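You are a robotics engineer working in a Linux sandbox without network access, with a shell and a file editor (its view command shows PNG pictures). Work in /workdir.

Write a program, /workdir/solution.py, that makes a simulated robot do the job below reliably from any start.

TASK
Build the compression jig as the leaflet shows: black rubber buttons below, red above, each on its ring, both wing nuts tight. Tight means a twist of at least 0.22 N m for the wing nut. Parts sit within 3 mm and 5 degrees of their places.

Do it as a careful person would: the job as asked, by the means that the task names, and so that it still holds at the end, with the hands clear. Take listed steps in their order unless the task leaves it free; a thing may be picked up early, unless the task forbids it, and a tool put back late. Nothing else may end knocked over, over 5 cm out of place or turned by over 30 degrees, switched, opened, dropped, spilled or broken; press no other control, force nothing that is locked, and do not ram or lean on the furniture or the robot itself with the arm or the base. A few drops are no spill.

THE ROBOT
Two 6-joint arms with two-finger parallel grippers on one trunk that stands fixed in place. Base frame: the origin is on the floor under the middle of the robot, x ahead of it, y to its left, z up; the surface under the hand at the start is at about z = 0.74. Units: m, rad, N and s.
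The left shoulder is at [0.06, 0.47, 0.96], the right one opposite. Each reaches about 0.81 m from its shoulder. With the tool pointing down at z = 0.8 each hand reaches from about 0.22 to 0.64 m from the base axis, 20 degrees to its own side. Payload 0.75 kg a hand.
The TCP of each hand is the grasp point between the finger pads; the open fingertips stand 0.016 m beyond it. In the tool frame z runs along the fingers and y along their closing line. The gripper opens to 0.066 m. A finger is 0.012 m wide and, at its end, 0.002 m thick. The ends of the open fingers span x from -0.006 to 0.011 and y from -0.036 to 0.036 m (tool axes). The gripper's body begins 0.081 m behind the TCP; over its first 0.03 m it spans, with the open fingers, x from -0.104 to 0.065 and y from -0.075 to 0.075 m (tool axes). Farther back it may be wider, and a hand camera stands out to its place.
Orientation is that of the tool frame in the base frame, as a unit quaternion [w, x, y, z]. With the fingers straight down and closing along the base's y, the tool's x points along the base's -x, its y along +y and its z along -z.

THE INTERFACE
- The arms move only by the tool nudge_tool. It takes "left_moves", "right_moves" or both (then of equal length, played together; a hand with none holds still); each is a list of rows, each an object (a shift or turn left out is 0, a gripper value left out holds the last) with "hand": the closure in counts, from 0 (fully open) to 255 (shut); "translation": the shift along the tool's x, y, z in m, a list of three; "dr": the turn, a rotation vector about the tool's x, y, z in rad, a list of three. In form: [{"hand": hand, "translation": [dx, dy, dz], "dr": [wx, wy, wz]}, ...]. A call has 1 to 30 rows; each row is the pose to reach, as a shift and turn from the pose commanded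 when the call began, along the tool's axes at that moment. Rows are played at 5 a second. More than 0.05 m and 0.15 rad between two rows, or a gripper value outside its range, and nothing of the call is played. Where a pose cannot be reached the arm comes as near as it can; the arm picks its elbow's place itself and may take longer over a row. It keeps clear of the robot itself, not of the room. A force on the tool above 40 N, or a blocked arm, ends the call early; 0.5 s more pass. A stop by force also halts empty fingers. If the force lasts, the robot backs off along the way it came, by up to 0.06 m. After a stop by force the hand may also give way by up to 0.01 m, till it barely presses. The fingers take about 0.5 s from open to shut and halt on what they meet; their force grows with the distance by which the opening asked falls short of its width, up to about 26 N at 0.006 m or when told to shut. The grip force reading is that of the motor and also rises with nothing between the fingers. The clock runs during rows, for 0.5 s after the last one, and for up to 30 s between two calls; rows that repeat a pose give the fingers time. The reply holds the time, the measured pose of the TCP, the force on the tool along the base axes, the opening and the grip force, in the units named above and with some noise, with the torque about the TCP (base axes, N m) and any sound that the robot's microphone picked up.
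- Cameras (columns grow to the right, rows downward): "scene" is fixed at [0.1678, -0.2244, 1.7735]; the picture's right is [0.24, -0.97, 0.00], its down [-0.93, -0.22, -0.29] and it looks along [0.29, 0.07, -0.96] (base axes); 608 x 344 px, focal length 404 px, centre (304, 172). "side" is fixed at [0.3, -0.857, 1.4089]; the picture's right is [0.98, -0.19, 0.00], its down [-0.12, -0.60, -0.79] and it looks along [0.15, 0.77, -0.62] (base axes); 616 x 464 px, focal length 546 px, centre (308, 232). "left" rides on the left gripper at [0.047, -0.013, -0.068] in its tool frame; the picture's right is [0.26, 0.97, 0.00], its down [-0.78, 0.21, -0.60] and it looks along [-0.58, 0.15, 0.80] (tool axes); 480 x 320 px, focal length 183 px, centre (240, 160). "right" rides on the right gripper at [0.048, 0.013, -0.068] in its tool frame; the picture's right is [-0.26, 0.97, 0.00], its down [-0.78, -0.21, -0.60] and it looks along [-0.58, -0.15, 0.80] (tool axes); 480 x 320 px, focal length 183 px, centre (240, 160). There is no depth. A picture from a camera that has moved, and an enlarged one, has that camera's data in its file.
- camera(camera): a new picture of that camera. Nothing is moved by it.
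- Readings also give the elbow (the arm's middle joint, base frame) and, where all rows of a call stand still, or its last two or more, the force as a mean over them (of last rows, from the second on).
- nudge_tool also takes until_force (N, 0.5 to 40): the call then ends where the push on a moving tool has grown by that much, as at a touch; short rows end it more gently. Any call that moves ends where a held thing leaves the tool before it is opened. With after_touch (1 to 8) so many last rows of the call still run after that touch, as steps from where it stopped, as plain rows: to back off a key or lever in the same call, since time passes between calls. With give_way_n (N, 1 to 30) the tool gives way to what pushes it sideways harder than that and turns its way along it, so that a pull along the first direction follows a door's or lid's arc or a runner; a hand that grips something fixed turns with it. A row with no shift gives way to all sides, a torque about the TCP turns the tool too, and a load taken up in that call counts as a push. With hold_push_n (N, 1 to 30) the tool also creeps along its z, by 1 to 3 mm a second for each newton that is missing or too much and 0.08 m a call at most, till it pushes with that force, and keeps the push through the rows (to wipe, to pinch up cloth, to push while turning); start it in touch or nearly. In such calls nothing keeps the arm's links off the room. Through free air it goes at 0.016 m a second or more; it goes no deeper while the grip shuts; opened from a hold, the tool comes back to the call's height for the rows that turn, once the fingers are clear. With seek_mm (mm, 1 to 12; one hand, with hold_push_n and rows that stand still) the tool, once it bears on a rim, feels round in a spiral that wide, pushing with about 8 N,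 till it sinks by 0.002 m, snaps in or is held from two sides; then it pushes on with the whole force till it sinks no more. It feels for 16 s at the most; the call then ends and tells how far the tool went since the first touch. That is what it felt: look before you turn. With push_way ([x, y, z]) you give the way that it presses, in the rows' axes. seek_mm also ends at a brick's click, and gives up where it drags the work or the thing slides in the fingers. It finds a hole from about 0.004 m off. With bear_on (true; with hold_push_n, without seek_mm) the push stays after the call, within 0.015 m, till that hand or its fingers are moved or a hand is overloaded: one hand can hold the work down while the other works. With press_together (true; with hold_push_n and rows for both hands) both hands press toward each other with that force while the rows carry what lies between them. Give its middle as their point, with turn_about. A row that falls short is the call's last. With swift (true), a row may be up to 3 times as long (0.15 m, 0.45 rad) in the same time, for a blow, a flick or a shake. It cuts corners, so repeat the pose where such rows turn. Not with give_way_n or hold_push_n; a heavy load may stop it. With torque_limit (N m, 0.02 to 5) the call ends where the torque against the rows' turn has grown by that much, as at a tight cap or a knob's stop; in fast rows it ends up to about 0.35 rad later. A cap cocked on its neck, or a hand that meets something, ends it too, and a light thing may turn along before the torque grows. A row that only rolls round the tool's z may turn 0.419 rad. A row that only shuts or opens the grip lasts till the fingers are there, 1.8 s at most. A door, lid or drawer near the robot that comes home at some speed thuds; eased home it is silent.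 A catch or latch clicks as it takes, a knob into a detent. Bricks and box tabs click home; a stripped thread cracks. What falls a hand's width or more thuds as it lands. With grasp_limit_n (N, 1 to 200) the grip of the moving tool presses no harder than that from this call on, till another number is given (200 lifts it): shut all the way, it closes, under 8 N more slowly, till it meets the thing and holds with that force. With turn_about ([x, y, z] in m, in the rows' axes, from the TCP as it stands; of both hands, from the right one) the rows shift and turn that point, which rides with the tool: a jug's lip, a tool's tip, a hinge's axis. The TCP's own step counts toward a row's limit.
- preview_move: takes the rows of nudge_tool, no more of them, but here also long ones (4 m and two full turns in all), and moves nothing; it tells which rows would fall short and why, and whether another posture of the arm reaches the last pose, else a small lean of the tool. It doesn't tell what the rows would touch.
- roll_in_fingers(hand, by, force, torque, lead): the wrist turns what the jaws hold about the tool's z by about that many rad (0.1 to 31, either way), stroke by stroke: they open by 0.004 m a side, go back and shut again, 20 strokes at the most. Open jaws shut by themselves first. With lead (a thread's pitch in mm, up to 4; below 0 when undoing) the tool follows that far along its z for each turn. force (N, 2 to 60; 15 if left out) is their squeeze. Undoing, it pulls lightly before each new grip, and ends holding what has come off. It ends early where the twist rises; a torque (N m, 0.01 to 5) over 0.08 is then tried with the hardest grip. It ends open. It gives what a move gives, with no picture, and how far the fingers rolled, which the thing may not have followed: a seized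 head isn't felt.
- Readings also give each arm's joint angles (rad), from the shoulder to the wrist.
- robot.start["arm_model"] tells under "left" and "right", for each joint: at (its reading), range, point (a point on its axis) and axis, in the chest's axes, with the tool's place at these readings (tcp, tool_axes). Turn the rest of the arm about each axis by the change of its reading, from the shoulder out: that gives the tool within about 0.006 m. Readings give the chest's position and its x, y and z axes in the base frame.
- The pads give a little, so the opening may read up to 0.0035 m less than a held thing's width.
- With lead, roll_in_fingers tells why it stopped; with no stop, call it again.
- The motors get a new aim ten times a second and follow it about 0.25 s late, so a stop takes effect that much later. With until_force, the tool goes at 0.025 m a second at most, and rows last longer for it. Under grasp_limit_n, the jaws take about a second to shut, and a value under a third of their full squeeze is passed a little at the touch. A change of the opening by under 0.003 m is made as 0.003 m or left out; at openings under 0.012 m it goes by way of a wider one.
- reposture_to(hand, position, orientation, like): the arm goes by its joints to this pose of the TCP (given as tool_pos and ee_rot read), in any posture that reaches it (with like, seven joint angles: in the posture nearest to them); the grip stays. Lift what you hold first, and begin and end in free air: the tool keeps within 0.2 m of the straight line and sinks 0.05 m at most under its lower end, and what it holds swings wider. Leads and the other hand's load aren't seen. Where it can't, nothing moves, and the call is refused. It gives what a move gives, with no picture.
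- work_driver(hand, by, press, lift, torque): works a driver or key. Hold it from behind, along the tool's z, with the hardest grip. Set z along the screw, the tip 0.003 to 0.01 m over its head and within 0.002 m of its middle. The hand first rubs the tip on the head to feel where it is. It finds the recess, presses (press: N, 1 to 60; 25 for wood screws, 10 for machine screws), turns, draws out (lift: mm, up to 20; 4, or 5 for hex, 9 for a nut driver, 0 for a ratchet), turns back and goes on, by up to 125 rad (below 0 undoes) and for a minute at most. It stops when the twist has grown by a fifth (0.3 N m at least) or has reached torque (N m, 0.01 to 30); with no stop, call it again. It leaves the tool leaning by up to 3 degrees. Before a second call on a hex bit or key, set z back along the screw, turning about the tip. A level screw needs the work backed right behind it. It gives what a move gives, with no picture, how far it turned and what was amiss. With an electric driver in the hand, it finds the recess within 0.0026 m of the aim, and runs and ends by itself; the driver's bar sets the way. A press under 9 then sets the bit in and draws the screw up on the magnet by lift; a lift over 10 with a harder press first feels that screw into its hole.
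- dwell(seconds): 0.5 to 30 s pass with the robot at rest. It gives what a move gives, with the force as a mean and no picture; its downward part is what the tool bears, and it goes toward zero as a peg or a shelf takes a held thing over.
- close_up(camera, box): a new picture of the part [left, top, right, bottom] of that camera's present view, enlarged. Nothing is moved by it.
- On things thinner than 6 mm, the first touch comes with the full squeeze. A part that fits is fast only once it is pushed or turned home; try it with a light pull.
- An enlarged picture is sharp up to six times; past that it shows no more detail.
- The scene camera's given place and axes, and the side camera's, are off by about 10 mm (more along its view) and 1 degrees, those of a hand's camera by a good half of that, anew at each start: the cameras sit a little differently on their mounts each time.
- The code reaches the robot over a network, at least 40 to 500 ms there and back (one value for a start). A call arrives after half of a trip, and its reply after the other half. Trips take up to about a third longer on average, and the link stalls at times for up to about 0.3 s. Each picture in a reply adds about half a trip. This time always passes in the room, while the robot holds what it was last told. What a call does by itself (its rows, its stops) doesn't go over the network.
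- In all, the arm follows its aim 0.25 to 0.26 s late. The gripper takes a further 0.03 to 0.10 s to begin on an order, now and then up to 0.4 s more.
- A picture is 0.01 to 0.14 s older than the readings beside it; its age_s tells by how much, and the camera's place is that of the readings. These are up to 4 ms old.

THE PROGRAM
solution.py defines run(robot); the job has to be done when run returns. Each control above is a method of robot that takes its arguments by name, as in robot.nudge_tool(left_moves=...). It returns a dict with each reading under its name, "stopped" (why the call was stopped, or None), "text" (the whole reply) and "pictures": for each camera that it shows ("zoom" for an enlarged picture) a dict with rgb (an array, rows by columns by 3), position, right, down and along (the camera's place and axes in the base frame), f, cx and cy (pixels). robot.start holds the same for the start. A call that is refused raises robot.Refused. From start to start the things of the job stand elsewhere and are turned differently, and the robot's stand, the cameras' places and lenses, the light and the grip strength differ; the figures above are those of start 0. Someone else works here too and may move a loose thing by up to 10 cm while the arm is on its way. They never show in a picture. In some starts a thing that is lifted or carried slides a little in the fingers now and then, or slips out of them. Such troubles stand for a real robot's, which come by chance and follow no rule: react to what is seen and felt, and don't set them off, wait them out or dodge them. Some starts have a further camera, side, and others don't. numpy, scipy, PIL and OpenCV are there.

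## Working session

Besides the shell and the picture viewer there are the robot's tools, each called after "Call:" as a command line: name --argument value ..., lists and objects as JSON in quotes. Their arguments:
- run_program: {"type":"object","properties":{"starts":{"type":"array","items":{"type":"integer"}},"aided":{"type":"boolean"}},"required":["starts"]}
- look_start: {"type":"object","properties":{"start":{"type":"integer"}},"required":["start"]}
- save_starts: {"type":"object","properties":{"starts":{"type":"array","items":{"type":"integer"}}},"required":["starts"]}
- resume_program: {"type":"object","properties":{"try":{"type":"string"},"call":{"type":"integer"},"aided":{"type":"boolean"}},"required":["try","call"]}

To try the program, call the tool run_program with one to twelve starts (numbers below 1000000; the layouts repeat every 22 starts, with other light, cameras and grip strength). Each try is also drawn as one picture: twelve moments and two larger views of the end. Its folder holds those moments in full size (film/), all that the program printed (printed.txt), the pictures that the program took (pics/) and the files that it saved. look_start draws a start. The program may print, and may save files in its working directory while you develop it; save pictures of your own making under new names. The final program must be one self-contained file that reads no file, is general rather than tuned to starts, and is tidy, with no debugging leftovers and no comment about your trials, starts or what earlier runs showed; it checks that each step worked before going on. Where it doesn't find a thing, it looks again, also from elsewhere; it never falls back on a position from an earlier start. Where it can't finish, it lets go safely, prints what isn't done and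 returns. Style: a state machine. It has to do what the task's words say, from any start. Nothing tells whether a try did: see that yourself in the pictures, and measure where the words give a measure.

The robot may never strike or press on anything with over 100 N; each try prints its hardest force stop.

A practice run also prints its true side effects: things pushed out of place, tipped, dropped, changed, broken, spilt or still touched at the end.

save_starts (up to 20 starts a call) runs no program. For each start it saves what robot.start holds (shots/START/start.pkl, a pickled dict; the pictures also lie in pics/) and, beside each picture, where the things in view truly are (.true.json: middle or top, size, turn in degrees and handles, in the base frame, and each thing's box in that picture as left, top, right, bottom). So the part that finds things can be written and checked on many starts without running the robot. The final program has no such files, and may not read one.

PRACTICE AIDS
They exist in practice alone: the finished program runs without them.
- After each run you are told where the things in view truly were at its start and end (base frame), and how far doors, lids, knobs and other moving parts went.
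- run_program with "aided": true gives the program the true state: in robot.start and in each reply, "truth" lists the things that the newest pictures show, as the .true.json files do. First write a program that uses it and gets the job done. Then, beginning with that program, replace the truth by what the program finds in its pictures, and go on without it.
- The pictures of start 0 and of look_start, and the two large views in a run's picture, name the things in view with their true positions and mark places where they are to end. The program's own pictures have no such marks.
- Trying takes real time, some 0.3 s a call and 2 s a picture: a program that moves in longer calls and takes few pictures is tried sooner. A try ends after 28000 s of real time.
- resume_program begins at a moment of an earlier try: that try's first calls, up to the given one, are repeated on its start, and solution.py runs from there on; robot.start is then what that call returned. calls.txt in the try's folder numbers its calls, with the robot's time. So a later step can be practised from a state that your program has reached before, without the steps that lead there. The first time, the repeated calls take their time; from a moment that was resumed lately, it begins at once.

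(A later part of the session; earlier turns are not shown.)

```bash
    owner.__setitem__(name, g) if isinstance(owner, dict) else setattr(owner, name, g)
LAST = {}
def _look(v, *a, **k): LAST['view'] = v; LAST['fits'] = []
wrapf(Arm, 'look', _look)
def _fit(out, self, sights, *a, **k): self.others = sights[0][2]; LAST.setdefault('fits', []).append(self)
wrapf(Fit, '__init__', _fit)
def best(T=None):
    F = [f for f in LAST['fits'] if T is None or np.allclose(f.pose, T)] or LAST['fits']
    return max(F, key=lambda f: f.trust) if F else None
def seen(tag, kind, T=None, extra=''):
    f = best(T)
    if f is None: say('  ', tag, kind, 'NO FIT'); shot(tag + '_' + kind, LAST['view'], []); return
    shot(tag + '_' + kind, LAST['view'], [(SHAPES[kind], f.pose)], f.others)
    say('  ', tag, kind, 'trust%.2f' % f.trust, extra or '%s %s' % (f.pose[:3, 3] * 1e3, err(kind, f.pose)))
def guarded(owner, name, report):
    f = getattr(owner, name)
    def g(*a, **k):
        try: out = f(*a, **k)
        except Setback: report(None, *a, **k); raise
        report(out, *a, **k); return out
    setattr(owner, name, g)
guarded(Builder, 'sight_base', lambda o, b, arm, *a: seen('base', 'base', o) or o is None or LAST.__setitem__('base', o))
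guarded(Builder, 'sight_loose', lambda o, b, arm, t: seen('loose', t.kind, t.pose))
guarded(Builder, 'sight_seated', lambda o, b, arm, base, s: seen('seated', s.kind, None, o and 'off%s %s' % ((carry(inv(base), o.place) - s.place) * 1e3, err(s.kind, o.pose))))
def _held(o, l):
    if o is None: return say('   held: width', l.arm.width * 1e3)
    seen('held', l.kind, None, 'H%s pitch%.0f w%.1f %s%s' % (l.held[:3, 3] * 1e3, l.grip.angle(l.held) / DEG, l.arm.width * 1e3, err(l.kind, l.pose),
         ' inbase%s' % (carry(inv(LAST['base']), carry(l.arm.tool, l.foot)) * 1e3) if 'base' in LAST and norm(l.pose[:3, 3] - LAST['base'][:3, 3]) < .12 else ''))
guarded(Load, 'sight', _held)
wrapf(Calibration, 'add_view', lambda o, c, arm: seen('cal', 'base', None, '%s off%s mount%s res%.1f %s' % (arm.side, arm.offsets * 1e3, difference(arm.mount, NOMINAL_MOUNT[arm.side])[:3] * 1e3, abs(c.misses(c.solution)[27:]).max() if c.sightings else -1, err('base', c.base))))
def _take(b, arm, grip, tool, t): say('   take', t.kind, arm.side, 'grip', GRIPS[t.kind].index(grip), 'lean%.0f' % (np.arcsin(tool[2, 0]) / DEG), 'q', arm.chain.inverse(tool)); LAST['tool'] = tool
wrapf(Builder, 'take', before=_take)
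wrapf(Arm, 'shut', lambda o, arm, f: say('   shut w%.1f' % (o * 1e3), 'miss', arm.miss(LAST['tool'], FINGERTIP)[:3] * 1e3 if 'tool' in LAST else ''))
def _settle(o, arm, goal, point=FINGERTIP, **k): say('   settled', arm.miss(goal, point) * [1e3, 1e3, 1e3, 57, 57, 57])
wrapf(Arm, 'settle', _settle)
def _survey(o, b, *a):
    say('   survey', len(b.loose), [(t.kind, (t.place * 1e3).round().tolist(), e) for t in b.loose for e in [round(lean_of(t.pose) / DEG)] if e > 5 or t.place[2] < .755 or len(b.loose) < 6], 'base', state_of(b.base.pose) * [1e3, 1e3, 57.3])
wrapf(Bench, 'survey', _survey)
def snapshot(b):
    keep = [(o, o.robot) for o in [b, b.bench] + b.arms]
    for o, _ in keep: o.robot = None
    try:
        import io
        class P(pickle.Pickler):
            def persistent_id(s, o):
                if isinstance(o, Shape) and name_of(o) != 'x': return ('shape', name_of(o))
                if isinstance(o, Grip):
                    for k, gs in GRIPS.items():
                        if o in gs: return ('grip', k, gs.index(o))
                if isinstance(o, type) and o.__name__ in globals() and globals()[o.__name__] is o and o.__module__ == Builder.__module__: return ('class', o.__name__)
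        f = io.BytesIO(); route = b.route; b.route = None; wides = [a.wide for a in b.arms]; replies = [a.reply for a in b.arms]
        for a in b.arms: a.wide = {k: (v if k != 'rgb' else np.zeros((320, 480, 0))) for k, v in a.wide.items()}; a.reply = {k: v for k, v in a.reply.items() if k != 'pictures'}
        P(f).dump(b); b.route = route
        open('snap%04d.pkl' % G['calls'], 'wb').write(f.getvalue())
    except Exception as e: say('nosnap', repr(e))
    for o, r in keep: o.robot = r
def restore(data):
    import io
    class U(pickle.Unpickler):
        def persistent_load(s, p): return SHAPES[p[1]] if p[0] == 'shape' else GRIPS[p[1]][p[2]] if p[0] == 'grip' else globals()[p[1]]
    return U(io.BytesIO(data)).load()
def _state(name):
    def before(b):
        say(name.upper(), *([b.bench.open_seats()[0].kind] if name == 'choose' and b.bench.open_seats() else []))
        if name == 'choose': snapshot(b)
        if name == 'drag': say('   ', b.pull[0].side, 'shift', b.pull[3] * 1e3, 'from', state_of(b.bench.base.pose) * [1e3, 1e3, 57.3]); LAST['tool'] = b.pull[1]
        if name in ('seat', 'set_down'): say('    lean%.0f' % (np.arcsin(b.planned[2, 0]) / DEG), 'q', b.load.arm.chain.inverse(b.planned))
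        if name == 'recover' and b.setbacks > OPTS.get('setbacks', 99): raise KeyboardInterrupt
        if name == 'choose' and len(b.bench.built) >= OPTS.get('built', 99): raise KeyboardInterrupt
    wrapf(Builder, name, before=before)
for _n in 'survey calibrate choose drag fetch set_down seat inspect screw search recover finish give_up'.split(): _state(_n)
_init = Setback.__init__
Setback.__init__ = lambda s, m: (_init(s, m), say('!! SETBACK', m))[0]
OPTS = {}
def run(robot):
    tap = Tap(robot); t0 = time.process_time()
    try:
        if 'snap' in OPTS:
            import base64, zlib
            b = restore(zlib.decompress(base64.b64decode(OPTS['snap']))); G['calls'] = OPTS['call']
            for o in [b, b.bench] + b.arms: o.robot = tap
            b.survey = lambda first=[1]: (b.__dict__.pop('survey'), b.choose)[1]
        else: b = Builder(tap)
        b.run()
    except KeyboardInterrupt: say('STOPPED BY OPTS')
    except Exception: say(traceback.format_exc()); print('CRASH')
    say('END cpu %.0f' % (time.process_time() - t0)); pickle.dump(VIEWS, open('views.pkl', 'wb'))
E
cat > dev/mk.sh <<'E'
#!/bin/bash
# mk.sh "setbacks=2,built=5" [run_dir call]
cd /workdir; echo "OPTS.update($1)" > /tmp/opts.py
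if [ -n "$2" ]; then python - "$2" "$3" >> /tmp/opts.py <<'P'
import sys,base64,zlib
print("OPTS.update(call=%d,snap=%r)"%(int(sys.argv[2]),base64.b64encode(zlib.compress(open('runs/%s/snap%04d.pkl'%(sys.argv[1],int(sys.argv[2])),'rb').read())).decode()))
P
fi
./build.sh dev/trace.py /tmp/opts.py; python -m pyflakes solution.py 2>/dev/null | head
E
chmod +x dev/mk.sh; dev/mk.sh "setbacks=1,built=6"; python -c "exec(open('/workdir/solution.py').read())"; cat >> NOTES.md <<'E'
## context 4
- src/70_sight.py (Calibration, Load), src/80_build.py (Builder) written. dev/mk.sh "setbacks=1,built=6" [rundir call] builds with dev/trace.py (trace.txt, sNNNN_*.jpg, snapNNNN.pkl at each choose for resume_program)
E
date
```

```text
2046 solution.py
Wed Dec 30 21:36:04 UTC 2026
```

```bash
cd /workdir; wc -l src/*.py dev/trace.py; tail -3 solution.py; python -c "exec(open('/workdir/solution.py').read())"; ls
```

```text
   104 src/10_geometry.py
   305 src/20_arm.py
   271 src/30_view.py
    90 src/40_parts.py
   278 src/50_survey.py
   358 src/60_plan.py
   145 src/70_sight.py
   364 src/80_build.py
   130 dev/trace.py
  2045 total
    except Exception: say(traceback.format_exc()); print('CRASH')
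    say('END cpu %.0f' % (time.process_time() - t0)); pickle.dump(VIEWS, open('views.pkl', 'wb'))
OPTS.update(setbacks=1,built=6)
build.sh
dev
mont.py
pics
runs
shots
solution.py
src
start0
tool_starts.py
tool_truth.py
trace.txt
```

Call:
run_program --starts '[5,0]' --aided true

```text
start 5: the program ran to its end; ended at 460 s after 240 calls; force stops 0; side effects: jig black1 is still touched; picture: runs/018_start5/film.png
truly, at the start (base frame, m): compression jig base middle [0.453, -0.033, 0.79], turned 1.0 degrees; brass spacer middle [0.343, 0.097, 0.757], turned -71.0 degrees; brass spacer middle [0.432, 0.251, 0.757], turned -111.0 degrees; black rubber button middle [0.479, -0.179, 0.758], turned -113.0 degrees; black rubber button middle [0.624, -0.068, 0.758], turned -144.0 degrees; black rubber button middle [0.356, -0.243, 0.758], turned -164.0 degrees; pressure plate middle [0.515, 0.14, 0.766], turned -90.0 degrees; brass spacer middle [0.436, 0.108, 0.757], turned -23.0 degrees; brass spacer middle [0.391, 0.243, 0.757], turned 17.0 degrees; red rubber button middle [0.382, -0.17, 0.758], turned -105.0 degrees; red rubber button middle [0.548, -0.449, 0.753], turned -72.0 degrees; red rubber button middle [0.368, -0.376, 0.758], turned 100.0 degrees; pressure plate middle [0.6, 0.14, 0.766], turned -90.0 degrees; thick washer middle [0.58, -0.25, 0.762], turned -90.0 degrees; thick washer middle [0.58, -0.31, 0.762], turned -90.0 degrees; wing nut middle [0.515, -0.114, 0.76], turned 82.0 degrees
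truly, at the end (base frame, m): compression jig base middle [0.376, -0.051, 0.79], turned 4.0 degrees; brass spacer middle [0.446, -0.046, 0.769], turned -74.0 degrees; brass spacer middle [0.432, 0.251, 0.757], turned -111.0 degrees; black rubber button middle [0.375, -0.05, 0.77], turned -113.0 degrees; black rubber button middle [0.408, -0.047, 0.802], turned -9.0 degrees; black rubber button middle [0.34, -0.052, 0.77], turned 77.0 degrees; pressure plate middle [0.515, 0.14, 0.766], turned -90.0 degrees; brass spacer middle [0.436, 0.108, 0.757], turned -23.0 degrees; brass spacer middle [0.306, -0.055, 0.769], turned 6.0 degrees; red rubber button middle [0.382, -0.17, 0.758], turned -105.0 degrees; red rubber button middle [0.548, -0.449, 0.753], turned -72.0 degrees; red rubber button middle [0.368, -0.376, 0.758], turned 100.0 degrees; pressure plate middle [0.6, 0.14, 0.766], turned -90.0 degrees; thick washer middle [0.58, -0.25, 0.762], turned -90.0 degrees; thick washer middle [0.58, -0.31, 0.762], turned -90.0 degrees; wing nut middle [0.516, -0.111, 0.76], turned 82.0 degrees
setback in seat: the right arm cannot reach its goal
setback in seat: the right arm cannot reach its goal

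start 0: the program ran to its end; ended at 356 s after 223 calls; force stops 1, the hardest at 40 N; side effects: none; picture: runs/018_start0/film.png
truly, at the start (base frame, m): compression jig base middle [0.527, -0.017, 0.79], turned 8.0 degrees; brass spacer middle [0.393, 0.028, 0.757], turned -55.0 degrees; brass spacer middle [0.378, 0.099, 0.757], turned 107.0 degrees; black rubber button middle [0.375, -0.142, 0.758], turned 116.0 degrees; black rubber button middle [0.471, -0.302, 0.758], turned 59.0 degrees; black rubber button middle [0.655, -0.447, 0.754], turned 48.0 degrees; pressure plate middle [0.515, 0.14, 0.766], turned -90.0 degrees; brass spacer middle [0.378, 0.174, 0.757], turned -151.0 degrees; brass spacer middle [0.448, 0.183, 0.757], turned -54.0 degrees; red rubber button middle [0.396, -0.089, 0.758], turned 52.0 degrees; red rubber button middle [0.548, -0.435, 0.758], turned -60.0 degrees; red rubber button middle [0.498, -0.456, 0.754], turned -180.0 degrees; pressure plate middle [0.6, 0.14, 0.766], turned -90.0 degrees; thick washer middle [0.58, -0.25, 0.762], turned -90.0 degrees; thick washer middle [0.58, -0.31, 0.762], turned -90.0 degrees; wing nut middle [0.633, -0.271, 0.76], turned -115.0 degrees
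truly, at the end (base frame, m): compression jig base middle [0.369, -0.044, 0.79], turned 11.0 degrees; brass spacer middle [0.3, -0.057, 0.769], turned -24.0 degrees; brass spacer middle [0.438, -0.031, 0.769], turned 115.0 degrees; black rubber button middle [0.368, -0.045, 0.77], turned 116.0 degrees; black rubber button middle [0.333, -0.05, 0.77], turned 75.0 degrees; black rubber button middle [0.655, -0.447, 0.754], turned 48.0 degrees; pressure plate middle [0.515, 0.14, 0.766], turned -90.0 degrees; brass spacer middle [0.378, 0.174, 0.757], turned -151.0 degrees; brass spacer middle [0.448, 0.183, 0.757], turned -54.0 degrees; red rubber button middle [0.365, -0.202, 0.758], turned 37.0 degrees; red rubber button middle [0.548, -0.435, 0.758], turned -60.0 degrees; red rubber button middle [0.498, -0.456, 0.754], turned -180.0 degrees; pressure plate middle [0.6, 0.14, 0.766], turned -90.0 degrees; thick washer middle [0.58, -0.25, 0.762], turned -90.0 degrees; thick washer middle [0.58, -0.31, 0.762], turned -90.0 degrees; wing nut middle [0.633, -0.271, 0.76], turned -115.0 degrees
setback in drag: the right arm was stopped: stopped in row 24 (right hand): the held thing left the tool; the commanded pose is now the measured one
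setback in fetch: the right arm was stopped: stopped in row 7 (right hand): the force on the tool passed its limit at 40 N (the readings are from after the stop); the commanded pose is now the measured one
```

```bash
cd /workdir; rm -f trace.txt; cut -c1-230 runs/018_start5/trace.txt
```

```text
   0 #2 SURVEY
  14 #13    survey 16 [('red', [544.0, -455.0, 753.0], 36), ('nut', [627.0, -408.0, 760.0], 88), ('nut', [514.0, -120.0, 760.0], 89)] base [451.6 -38.4   0.3]
  14 #13 CALIBRATE
  35 #21    cal base trust0.97 left off[  4.1   4.6   3.1 -11.1  27.2 -14.2] mount[ 3.3 -6.3 -8. ] res0.1 err[-6.   0.3] yaw0.1
  41 #23    cal base trust0.97 left off[  3.    7.7  -3.5 -14.2  35.7 -20.3] mount[ 3.5 -6.  -7.9] res0.4 err[-5.9  1.8] yaw-0.3
  48 #25    cal base trust0.96 left off[  2.2   8.9  -5.2 -12.8  35.5 -23.8] mount[ 3.6 -6.3 -7.9] res1.1 err[-5.8  1.2] yaw-0.4
  55 #27    cal base trust0.93 left off[  3.5   8.3  -5.6 -16.9  37.3 -18.5] mount[ 3.5 -6.1 -7.9] res1.5 err[-5.8  1.5] yaw-0.2
  59 #29    cal base trust0.95 left off[  4.1   8.   -5.4 -16.6  37.8 -14.2] mount[ 3.6 -5.9 -7.7] res1.4 err[-6.4  1.3] yaw0.0
  63 #31    cal base trust0.91 left off[  4.    8.6  -6.5 -15.9  38.1 -14.2] mount[ 3.5 -5.8 -7.7] res1.5 err[-6.4  0.9] yaw0.0
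  85 #41    cal base trust0.86 right off[ 26.3   7.    2.8 -67.5  28.2 -42.5] mount[-3.4  1.6 -1.5] res1.5 err[-10.3  -2.1] yaw-0.4
  90 #43    cal base trust0.93 right off[ 29.5   8.4   1.3 -77.8  27.3 -41.9] mount[-3.5  0.8 -1.6] res1.5 err[-9.7 -1.7] yaw-0.2
  97 #45    cal base trust0.95 right off[ 28.1   3.7  10.7 -74.3  19.8 -40.9] mount[-4.1  0.7 -1.9] res8.0 err[-10.3  -2.1] yaw-0.4
 104 #47    cal base trust0.93 right off[ 28.   11.4  -3.5 -76.1  27.2 -41.8] mount[-4.2  0.8 -1.7] res8.7 err[-8.5 -0.7] yaw-0.2
 111 #49    cal base trust0.98 right off[ 28.1  10.6  -2.7 -76.   27.2 -42.3] mount[-3.9  0.6 -1.6] res8.9 err[-8.7 -0.9] yaw-0.3
 116 #51    cal base trust0.91 right off[ 28.1  11.3  -4.4 -76.6  29.3 -43.2] mount[-3.9  0.8 -1.3] res9.4 err[-8.9 -1.1] yaw-0.2
 116 #51 CHOOSE spacer
 116 #51 DRAG
 116 #51     right shift [-80.3 -15.6] from [444.1 -34.1   0.8]
 120 #53    base base trust0.93 [444.1 -34.4 763.8] err[-8.9 -1.4] yaw-0.1
 120 #53    settled [ 0.4 -0.6 -1.  -0.2  0.2 -0.1]
 127 #56    settled [ 0.3 -1.1 -0.7 -0.7 -0.5 -0.1]
 130 #58    shut w7.6 miss [ 0.4 -0.8 -0.6]
 140 #63    base base trust0.93 [367.1 -52.2 764.7] err[-8.9 -1.2] yaw-0.4
 140 #63 CHOOSE spacer
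 140 #63 FETCH
 152 #66    loose spacer trust0.81 [384.2 241.4 756.3] err[-6.8 -1.6 -0.7] tilt1/0
 152 #66    take spacer left grip 0 lean-5 q [ 0.6  0.5  2.  -0.1  0.6  0.4]
 155 #67    settled [0.6 0.1 0.1 0.1 0.  0. ]
 159 #69    settled [ 0.9 -0.3 -0.2 -0.4 -0.5  0.5]
 162 #71    shut w20.6 miss [ 0.4 -0.1 -0.2]
 164 #73    held spacer trust0.75 H[ 3.7 -0.1 11.8] pitch-8 w20.6 err[-6.8 -1.1 -0. ] tilt3/0
 164 #73 SEAT
 164 #73     lean-10 q [ 1.2  0.9  1.  -0.2  1.1  1. ]
 170 #75    held spacer trust0.78 H[ 3.6 -0.  12.2] pitch-7 w20.6 err[-7.8 -1.1 -1.4] tilt4/4 inbase[-69.1   0.2  88. ]
 170 #76    base base trust0.89 [367.2 -51.5 764. ] err[-8.8 -0.5] yaw-0.4
 173 #78    held spacer trust0.75 H[ 3.6 -0.1 12.1] pitch-8 w20.6 err[-7.4 -1.1 -1.7] tilt1/3 inbase[-69.8   0.9  66.8]
 184 #84    settled [ 0.4 -0.3 -0.3 -0.5  0.6  0.2]
 187 #86    held spacer trust0.75 H[ 3.5 -0.1 12.2] pitch-8 w20.4 err[-7.6 -0.8 -1.5] tilt0/3 inbase[-69.9   0.2  57.9]
 196 #89 INSPECT
 196 #90    base base trust0.91 [367.3 -52.  764.2] err[-8.7 -1. ] yaw-0.5
 196 #91    seated spacer trust0.80 off[-0.6  0.3 -0.4] err[-8.2 -1.  -0.7] tilt0/0
 196 #91 CHOOSE spacer
 196 #91 FETCH
 214 #96    loose spacer trust0.81 [333.5  95.9 755.7] err[-9.5 -1.1 -1.3] tilt2/0
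 214 #96    take spacer right grip 0 lean-15 q [ 1.1  1.1  0.8 -0.   1.   0.1]
 224 #101    settled [-0.1  0.  -1.  -0.1  0.5  0. ]
 230 #104    settled [-0.2  0.7 -0.7  0.2  0.6 -0. ]
 232 #106    shut w21.0 miss [0.1 0.2 0.1]
 235 #108    held spacer trust0.75 H[ 5.2 -0.1 11.8] pitch-16 w21.0 err[-8.9 -0.8 -0.1] tilt2/0
 235 #108 SEAT
 235 #108     lean-15 q [ 0.8  0.8  1.3  0.1  0.8 -0.3]
 239 #110    held spacer trust0.75 H[ 5.2 -0.1 11.8] pitch-16 w21.0 err[-7.6 -0.8 -0.5] tilt3/1 inbase[69.9 -4.2 77.6]
 239 #111    base base trust0.85 [366.8 -51.5 763.4] err[-9.2 -0.5] yaw-0.6
 242 #113    held spacer trust0.74 H[ 5.2 -0.1 11.8] pitch-16 w21.0 err[-8.  -0.9 -0.5] tilt1/2 inbase[69.5  0.3 67.3]
 246 #115    settled [ 0.3  0.2 -1.  -0.2 -0.1 -0.1]
 249 #117    held spacer trust0.74 H[ 5.2 -0.1 11.8] pitch-16 w21.0 err[-7.8 -0.4 -0.4] tilt1/2 inbase[69.8 -0.2 56.4]
 258 #120 INSPECT
 258 #121    base base trust0.90 [366.5 -51.3 764. ] err[-9.5 -0.3] yaw-0.9
 258 #122    seated spacer trust0.86 off[-0.5  0.  -0.3] err[-9.1 -0.4 -1.4] tilt1/0
 258 #122 CHOOSE black
 258 #122 FETCH
 262 #124    loose black trust0.85 [ 348.8 -243.4  757.5] err[-7.2 -0.4 -0.5] tilt1/0
 262 #124    take black right grip 0 lean0 q [ 0.7  0.5  2.  -0.   0.7 -0.4]
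 272 #129    settled [-0.2  0.9 -1.7 -0.1  0.2  0.1]
 276 #131    settled [-0.1 -0.1 -0.9  0.2 -0.1 -0.1]
 279 #133    shut w27.2 miss [ 0.2  0.2 -0.7]
 282 #135    held black trust0.72 H[4.9 0.5 9. ] pitch15 w27.2 err[-8.3 -1.8  0.1] tilt18/1
 282 #135 SEAT
 282 #135     lean15 q [0.9 0.9 1.1 0.1 1.4 0.4]
 286 #137    held black trust0.74 H[5.  0.5 8.9] pitch16 w27.2 err[-9.3 -1.1  0.4] tilt9/15 inbase[-39.8  -0.7  36.9]
 286 #138    base base trust0.83 [367.4 -52.  764. ] err[-8.6 -1. ] yaw-0.5
 290 #140    held black trust0.76 H[5.  0.6 8.7] pitch16 w27.2 err[-9.2 -1.2  0.1] tilt0/18 inbase[-35.7   0.1   4.7]
 290 #140    settled [ 0.3  0.1  0.7  0.1 -0.2 -0.2]
 292 #142    held black trust0.80 H[4.  0.9 8.1] pitch37 w27.2 err[-8.1 -0.6  0.9] tilt21/18 inbase[-31.8   3.8   5. ]
 292 #142 !! SETBACK the right arm cannot reach its goal
 292 #142 RECOVER
 296 #143 SURVEY
 306 #152    survey 13 [('red', [540.0, -450.0, 753.0], 36), ('nut', [621.0, -400.0, 759.0], 87), ('nut', [507.0, -113.0, 760.0], 89)] base [367.3 -51.3   3.5]
 306 #152 SEAT
 306 #152     lean35 q [0.8 0.7 1.6 0.8 0.8 1.2]
 324 #155    held black trust0.70 H[4.9 0.5 8.9] pitch15 w27.2 err[-7.4 -1.4  0.5] tilt21/35 inbase[-38.7   4.4  42.6]
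 324 #156    base base trust0.82 [367.8 -53.2 764.4] err[-8.2 -2.2] yaw-0.6
 328 #158    held black trust0.75 H[4.  0.9 8. ] pitch37 w27.2 err[-7.4 -2.2  1.3] tilt21/17 inbase[-35.3  -4.7   4.7]
 339 #164    settled [0.5 1.1 1.8 0.8 0.3 0.1]
 342 #166    held black trust0.83 H[3.8 0.3 7.7] pitch38 w27.2 err[-7.6 -3.5 -0.1] tilt5/22 inbase[-36.9   1.7   3.9]
 344 #168    held black trust0.82 H[4.7 0.4 8.6] pitch17 w27.2 err[-7.2 -2.7 -0. ] tilt22/24 inbase[-36.6   4.8   5.3]
 356 #174    settled [-0.3  0.4 -1.6 -0.7 -0.5 -0. ]
 358 #176    held black trust0.83 H[4.1 0.4 9.1] pitch26 w27.4 err[-7.8 -2.2 -1.2] tilt10/4 inbase[-34.8  -0.4   1.8]
 363 #178 INSPECT
 363 #179    base base trust0.88 [367.7 -52.6 764.3] err[-8.3 -1.6] yaw-0.5
 363 #180    seated black trust0.84 off[ 0.4  0.7 -0.5] err[-7.8 -2.1  0.1] tilt1/0
 363 #180 CHOOSE black
 363 #180 FETCH
 367 #182    loose black trust0.93 [ 471.3 -179.6  756.8] err[-7.7 -0.6 -1.2] tilt2/0
 367 #182    take black right grip 0 lean0 q [0.6 0.8 1.4 0.  1.  0.6]
 372 #184    settled [ 1.2  0.1 -1.1  0.1 -0.6  0.2]
 374 #185    settled [ 1.1  0.6  0.8  0.  -0.5  0. ]
 376 #187    shut w27.2 miss [ 0.2 -0.2  0.7]
 379 #189    held black trust0.88 H[ 2.8 -0.1 12.8] pitch0 w27.2 err[-6.9 -0.6 -2. ] tilt1/0
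 379 #189 SEAT
 379 #189     lean0 q [0.9 0.8 1.3 0.  1.1 0.9]
 383 #191    held black trust0.84 H[ 2.8 -0.1 12.8] pitch0 w27.2 err[-7.2 -2.7 -1.8] tilt1/0 inbase[-0.1 -0.  31.8]
 383 #192    base base trust0.75 [367.4 -52.9 764.1] err[-8.6 -1.9] yaw-0.2
 387 #194    held black trust0.87 H[ 2.8 -0.1 12.7] pitch0 w27.2 err[-7.3 -0.7 -2.1] tilt1/1 inbase[ 0.2 -0.7  5.7]
 394 #198    settled [ 0.1 -0.5 -0.   0.3 -0.   0. ]
 396 #200    held black trust0.86 H[ 2.8 -0.1 12.8] pitch0 w27.2 err[-7.1 -1.1 -2. ] tilt0/1 inbase[ 0.4 -1.2 -1.2]
 401 #202 INSPECT
 401 #203    base base trust0.80 [367.5 -51.7 764.3] err[-8.5 -0.7] yaw-0.3
 401 #204    seated black trust0.85 off[0.2 0.9 0. ] err[-8.2 -1.1  0.7] tilt0/0
 401 #205    seated black trust0.91 off[-0.9 -1.7  0. ] err[-8.2 -0.5  0.4] tilt0/0
 401 #205 CHOOSE black
 401 #205 FETCH
 405 #207    loose black trust0.87 [367.1 -53.6 770. ] err[-7.9 -0.6 -0. ] tilt0/0
 405 #207    take black right grip 0 lean0 q [0.9 0.8 1.3 0.  1.1 0.9]
 408 #208    settled [ 0.8  0.8 -0.7  0.1 -0.2 -0.1]
 412 #210    settled [ 0.1  0.8 -0.6  0.2 -0.1 -0. ]
 415 #212    shut w27.2 miss [ 0.5  1.2 -0.6]
 417 #214    held black trust0.80 H[ 3.5 -0.1 10.4] pitch0 w27.2 err[-7.7 -1.9 -1.7] tilt1/0 inbase[ 0.5 -1.  33.9]
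 417 #214 SEAT
 417 #214     lean0 q [0.9 0.8 1.3 0.  1.1 0.9]
 420 #216    held black trust0.84 H[ 3.5 -0.1 10.4] pitch0 w27.2 err[-7.  -1.6 -1.4] tilt1/0 inbase[ 0.2 -0.7 33.2]
 420 #217    base base trust0.79 [367.3 -51.7 764.3] err[-8.7 -0.7] yaw-0.2
 423 #219    held black trust0.82 H[ 3.5 -0.1 10.3] pitch1 w27.2 err[-8.1 -1.5 -1.4] tilt0/1 inbase[ 0.5 -0.7  5.2]
 427 #221    settled [-0.  -0.4  1.5 -0.  -0.1 -0. ]
 430 #223    held black trust0.82 H[ 3.4 -0.2 10.5] pitch1 w27.2 err[-7.4 -1.9 -2. ] tilt0/1 inbase[ 0.3 -0.2 -1.4]
 434 #225 INSPECT
 434 #226    base base trust0.77 [367.5 -51.8 763.9] err[-8.5 -0.8] yaw-0.2
 434 #227    seated black trust0.86 off[0.1 0.9 0. ] err[-8.3 -1.3  0.3] tilt1/0
 434 #228    seated black trust0.88 off[-1.   0.3 -0.8] err[-8.5 -1.6 -0.8] tilt0/0
 434 #228 CHOOSE black
 434 #228 FETCH
 439 #230    loose black trust0.86 [614.9 -67.7 756.7] err[-9.1  0.3 -1.3] tilt2/0
 439 #230    take black right grip 0 lean-30 q [ 0.6  1.1  0.7 -0.1  0.8  0.2]
 444 #232    settled [ 0.2  0.5 -1.7  0.   0.   0.3]
 446 #233    settled [-1.  -0.4  0.2 -0.1  0.2  0.1]
 449 #235    shut w27.1 miss [-0.5 -0.2  1. ]
 451 #237    held black trust0.86 H[ 4.9 -0.2 14.8] pitch-29 w27.1 err[-6.9  0.9 -2.7] tilt1/0
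 451 #237 SEAT
 451 #237     lean-30 q [ 0.7  1.2  0.6  0.4  1.6 -2.2]
 459 #239    held black trust0.59 H[ 4.7 -0.5 17.7] pitch-35 w27.1 err[-11.3   0.3  -3.5] tilt5/1 inbase[29.7  3.1 27.7]
 459 #240    base base trust0.83 [368.2 -51.7 764.1] err[-7.8 -0.7] yaw-0.7
 459 #240 !! SETBACK the right arm cannot reach its goal
 459 #240 RECOVER
 459 #240 STOPPED BY OPTS
 459 #240 END cpu 18
```

```bash
cd /workdir; cut -c1-230 runs/018_start0/trace.txt | awk 'NR<32 || /!!|STOP|SHORT/'; tail -22 runs/018_start0/trace.txt | cut -c1-230
```

```text
   0 #2 SURVEY
  12 #13    survey 16 [('red', [497.0, -476.0, 754.0], 89), ('black', [654.0, -467.0, 754.0], 45), ('nut', [520.0, -248.0, 760.0], 89), ('nut', [632.0, -291.0, 760.0], 88)] base [526.2 -37.    7.4]
  12 #13 CALIBRATE
  29 #21    cal base trust0.81 left off[ 16.   -3.5  -2.8 -43.8  34.  -55.6] mount[ 4.8 -2.6  1.7] res0.3 err[-7.2 11. ] yaw-0.2
  32 #23    cal base trust0.95 left off[ 14.4  -8.6  11.  -37.1  10.1 -62.9] mount[ 4.1 -3.4  1.4] res1.4 err[-6.2  8.6] yaw-0.4
  35 #25    cal base trust0.97 left off[ 13.8   4.1 -11.  -44.8  16.2 -67.1] mount[ 3.9 -2.6  1.2] res2.6 err[-2.5  6.9] yaw-1.0
  41 #27    cal base trust0.95 left off[ 16.1   5.   -6.2 -55.1   4.4 -54.1] mount[ 4.2 -2.2  1.4] res3.7 err[-0.5  5.5] yaw-0.8
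  47 #29    cal base trust0.94 left off[ 17.1   5.6  -6.1 -56.5   2.  -50. ] mount[ 4.2 -2.2  1.4] res4.0 err[-0.2  5. ] yaw-0.7
  52 #31    cal base trust0.82 left off[ 17.7   6.5  -7.4 -56.9   2.  -47.2] mount[ 4.2 -2.   1.5] res4.0 err[-0.3  4.4] yaw-0.6
  70 #41    cal base trust0.93 right off[-1.6  3.4  3.  -7.9 43.3  7.1] mount[ 3.9  1.8 -7.3] res3.9 err[-6.3 -1.4] yaw-1.3
  74 #43    cal base trust0.91 right off[-1.7  7.2 -2.4 -8.  54.4  5.8] mount[ 4.4  1.8 -7. ] res4.1 err[-7.6 -2.8] yaw-1.2
  77 #45    cal base trust0.95 right off[ -1.4   8.   -4.3 -10.5  51.    6.1] mount[ 3.9  1.8 -7.2] res4.1 err[-6.7 -1.9] yaw-1.2
  83 #47    cal base trust0.97 right off[-1.9  8.3 -4.6 -9.9 48.4  3.9] mount[ 3.8  1.6 -7.3] res4.1 err[-6.1 -1.3] yaw-1.1
  87 #49    cal base trust0.89 right off[-2.7  6.5 -2.  -8.6 49.   2.7] mount[ 3.9  1.5 -7. ] res4.1 err[-6.6 -1.8] yaw-1.1
  91 #51    cal base trust0.95 right off[-2.5  5.9 -1.7 -8.8 49.1  1. ] mount[ 3.5  1.6 -6.9] res4.2 err[-6.5 -1.9] yaw-1.0
  91 #51 CHOOSE spacer
  91 #51 FETCH
  94 #53    loose red trust0.90 [389.1 -88.6 757.6] err[-6.9  0.4 -0.4] tilt0/0
  94 #53    take red right grip 0 lean0 q [ 0.9  0.8  1.4 -0.   1.  -0.4]
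  96 #54    settled [-0.1 -0.1 -1.8 -0.2  0.1  0.1]
  99 #56    settled [-0.1  0.4 -0.8  0.2  0.6  0.2]
 102 #58    shut w27.3 miss [ 0.   0.4 -0.6]
 104 #60    held red trust0.75 H[4.4 0.4 9.3] pitch14 w27.3 err[-7.5  0.4  0.1] tilt15/0
 104 #60 SET_DOWN
 104 #60     lean10 q [ 0.8  0.6  1.7 -0.1  1.  -0.2]
 107 #62    held red trust0.74 H[4.8 0.6 8.8] pitch17 w27.3 err[-8.1  0.7  0.1] tilt11/10
 114 #67    loose red trust0.87 [ 357.2 -201.3  758. ] err[-7.8  0.7  0. ] tilt0/0
 114 #67 CHOOSE spacer
 114 #67 DRAG
 114 #67     right shift [-157.2  -27.6] from [520.5 -18.9   7. ]
 118 #69    base base trust0.83 [520.4 -19.  764.5] err[-6.6 -2. ] yaw-0.9
 135 #77   STOP nudge_tool stopped in row 24 (right hand): the held thing left the tool; the commanded pose is now the measured one
 135 #77 !! SETBACK the right arm was stopped: stopped in row 24 (right hand): the held thing left the tool; the commanded pose is now the measured one
 356 #223   STOP nudge_tool stopped in row 7 (right hand): the force on the tool passed its limit at 40 N (the readings are from after the stop); the commanded pose is now the measured one
 356 #223 !! SETBACK the right arm was stopped: stopped in row 7 (right hand): the force on the tool passed its limit at 40 N (the readings are from after the stop); the commanded pose is now the measured one
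 356 #223 STOPPED BY OPTS
 324 #199    held black trust0.80 H[ 3.1 -0.1 11.3] pitch-1 w27.0 err[-6.6  0.5 -1. ] tilt3/1 inbase[ -9.3 -96.9  22. ]
 324 #199 SEAT
 324 #199     lean0 q [1.  0.8 1.2 0.  1.1 0.7]
 326 #201    held black trust0.76 H[ 3.1 -0.2 11.4] pitch0 w27.0 err[-5.8  0.1 -0.1] tilt3/0 inbase[-1.8 -0.1 33. ]
 326 #202    base base trust0.83 [361.4 -44.2 764.7] err[-7.6 -0.2] yaw-0.4
 329 #204    held black trust0.90 H[ 2.9 -0.1 11.7] pitch1 w27.0 err[-6.   0.2 -0.6] tilt3/3 inbase[ 1.5 -1.2  4.6]
 334 #207    settled [0.3 0.2 1.  0.  0.1 0. ]
 335 #209    held black trust0.84 H[ 2.9 -0.1 11.7] pitch1 w27.0 err[-6.8  0.1 -0.6] tilt1/1 inbase[-0.4 -0.8 -0.4]
 339 #211 INSPECT
 339 #212    base base trust0.81 [361.6 -43.5 764.7] err[-7.4  0.5] yaw-0.4
 339 #213    seated black trust0.89 off[ 0.   1.2 -0.4] err[-7.   1.1  0.4] tilt1/0
 339 #214    seated black trust0.82 off[-1.1 -0.6 -0.1] err[-7.3  0.7  0.7] tilt2/0
 339 #214 CHOOSE black
 339 #214 FETCH
 344 #216    loose black trust0.79 [ 646.2 -450.2  751.1] err[-8.8 -3.2 -2.9] tilt45/45
 344 #216    take black right grip 0 lean25 q [-0.1  1.2  0.6  0.4  1.4  1.3]
 353 #222    settled [-0.4  0.2 -2.4 -0.8 -0.6 -0.1]
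 356 #223   STOP nudge_tool stopped in row 7 (right hand): the force on the tool passed its limit at 40 N (the readings are from after the stop); the commanded pose is now the measured one
 356 #223 !! SETBACK the right arm was stopped: stopped in row 7 (right hand): the force on the tool passed its limit at 40 N (the readings are from after the stop); the commanded pose is now the measured one
 356 #223 RECOVER
 356 #223 STOPPED BY OPTS
 356 #223 END cpu 21
```

```bash
cd /workdir; cat mont.py; d=runs/018_start5; python mont.py 3 1.1 $d/s0135* $d/s0142* $d/s0189* $d/s0239* runs/018_start0/s0060* runs/018_start0/s0216*; ls $d | head -30; awk '$1>=114 && $1<=150' runs/018_start0/trace.txt | cut -c1-200
```

```text
import sys
from PIL import Image, ImageDraw
def mont(files,out,cols=2,scale=1.0):
    ims=[Image.open(f).convert('RGB') for f in files]
    w=int(max(i.width for i in ims)*scale);h=int(max(i.height for i in ims)*scale)
    rows=(len(ims)+cols-1)//cols
    W=Image.new('RGB',(w*cols,h*rows))
    for k,(i,f) in enumerate(zip(ims,files)):
        i=i.resize((int(i.width*scale),int(i.height*scale)),Image.LANCZOS)
        ImageDraw.Draw(i).text((3,3),f.split('/')[-1][:-4],fill=(255,0,255))
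        W.paste(i,((k%cols)*w,(k//cols)*h))
    W.save(out)
if __name__=='__main__':
    mont(sys.argv[3:],'/workdir/pics/m.png',int(sys.argv[1]),float(sys.argv[2]))
calls.txt
film
film.png
pics
printed.txt
s0021_cal_base.jpg
s0023_cal_base.jpg
s0025_cal_base.jpg
s0027_cal_base.jpg
s0029_cal_base.jpg
s0031_cal_base.jpg
s0041_cal_base.jpg
s0043_cal_base.jpg
s0045_cal_base.jpg
s0047_cal_base.jpg
s0049_cal_base.jpg
s0051_cal_base.jpg
s0053_base_base.jpg
s0063_base_base.jpg
s0066_loose_spacer.jpg
s0073_held_spacer.jpg
s0075_held_spacer.jpg
s0076_base_base.jpg
s0078_held_spacer.jpg
s0086_held_spacer.jpg
s0090_base_base.jpg
s0091_seated_spacer.jpg
s0096_loose_spacer.jpg
s0108_held_spacer.jpg
s0110_held_spacer.jpg
 114 #67    loose red trust0.87 [ 357.2 -201.3  758. ] err[-7.8  0.7  0. ] tilt0/0
 114 #67 CHOOSE spacer
 114 #67 DRAG
 114 #67     right shift [-157.2  -27.6] from [520.5 -18.9   7. ]
 118 #69    base base trust0.83 [520.4 -19.  764.5] err[-6.6 -2. ] yaw-0.9
 119 #70    settled [ 1.2 -0.3  3.2  0.2  0.1 -0.1]
 126 #74    settled [-0.1  0.4  0.9  0.1 -0.1 -0. ]
 129 #76    shut w7.8 miss [-0.3 -0.5  0.9]
 135 #77   STOP nudge_tool stopped in row 24 (right hand): the held thing left the tool; the commanded pose is now the measured one
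 135 #77 !! SETBACK the right arm was stopped: stopped in row 24 (right hand): the held thing left the tool; the commanded pose is now the measured one
 135 #77 RECOVER
 139 #79 SURVEY
 146 #88    survey 16 [('red', [541.0, -439.0, 751.0], 2), ('red', [488.0, -458.0, 754.0], 89), ('black', [646.0, -450.0, 754.0], 45), ('nut', [514.0, -230.0, 760.0], 84), ('nut', [624.0, -274.0, 760.
 146 #88 CHOOSE spacer
 146 #88 DRAG
 146 #88     right shift [-36.8 -21.5] from [400.3 -30.7   3.2]
```

View /workdir/pics/m.png

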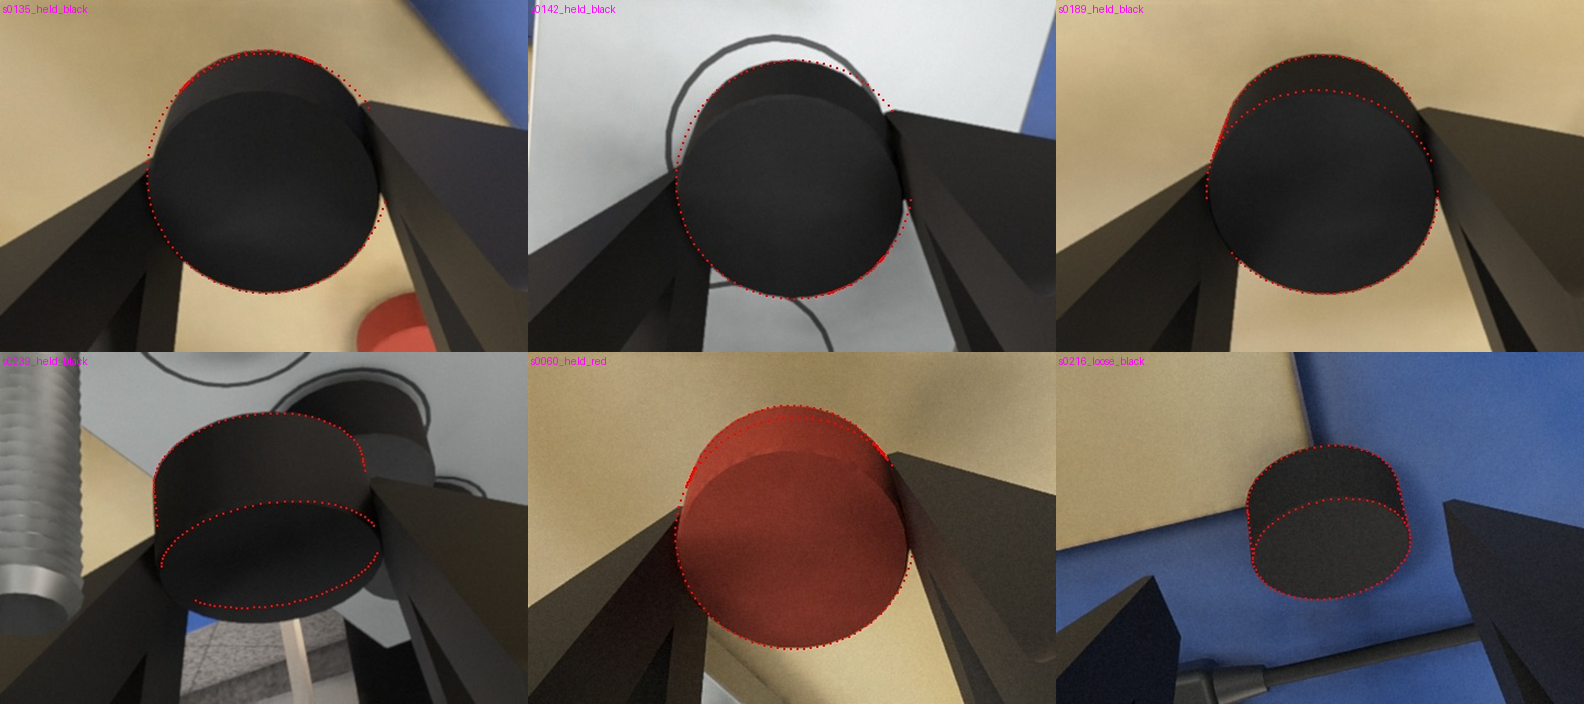

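```bash
cd /workdir; sed -n '214,226p' runs/018_start0/calls.txt | cut -c1-330; sed -n '76,78p' runs/018_start0/calls.txt | cut -c1-300; python mont.py 3 1.0 runs/018_start5/s004[1579]* runs/018_start0/s002[79]*; ls runs/018_start0/film
```

```text
214 339.4 s close_up
215 344.0 s nudge_tool
216 344.1 s close_up
217 346.1 s nudge_tool
218 347.5 s nudge_tool
219 348.9 s nudge_tool
220 350.4 s nudge_tool
221 351.8 s nudge_tool
222 353.2 s nudge_tool
223 355.5 s nudge_tool
76 128.9 s nudge_tool
77 134.9 s nudge_tool
78 136.4 s nudge_tool
00_0s.png
01_12s.png
02_47s.png
03_66s.png
04_91s.png
05_118s.png
06_146s.png
07_178s.png
08_212s.png
09_254s.png
10_316s.png
11_356s.png
```

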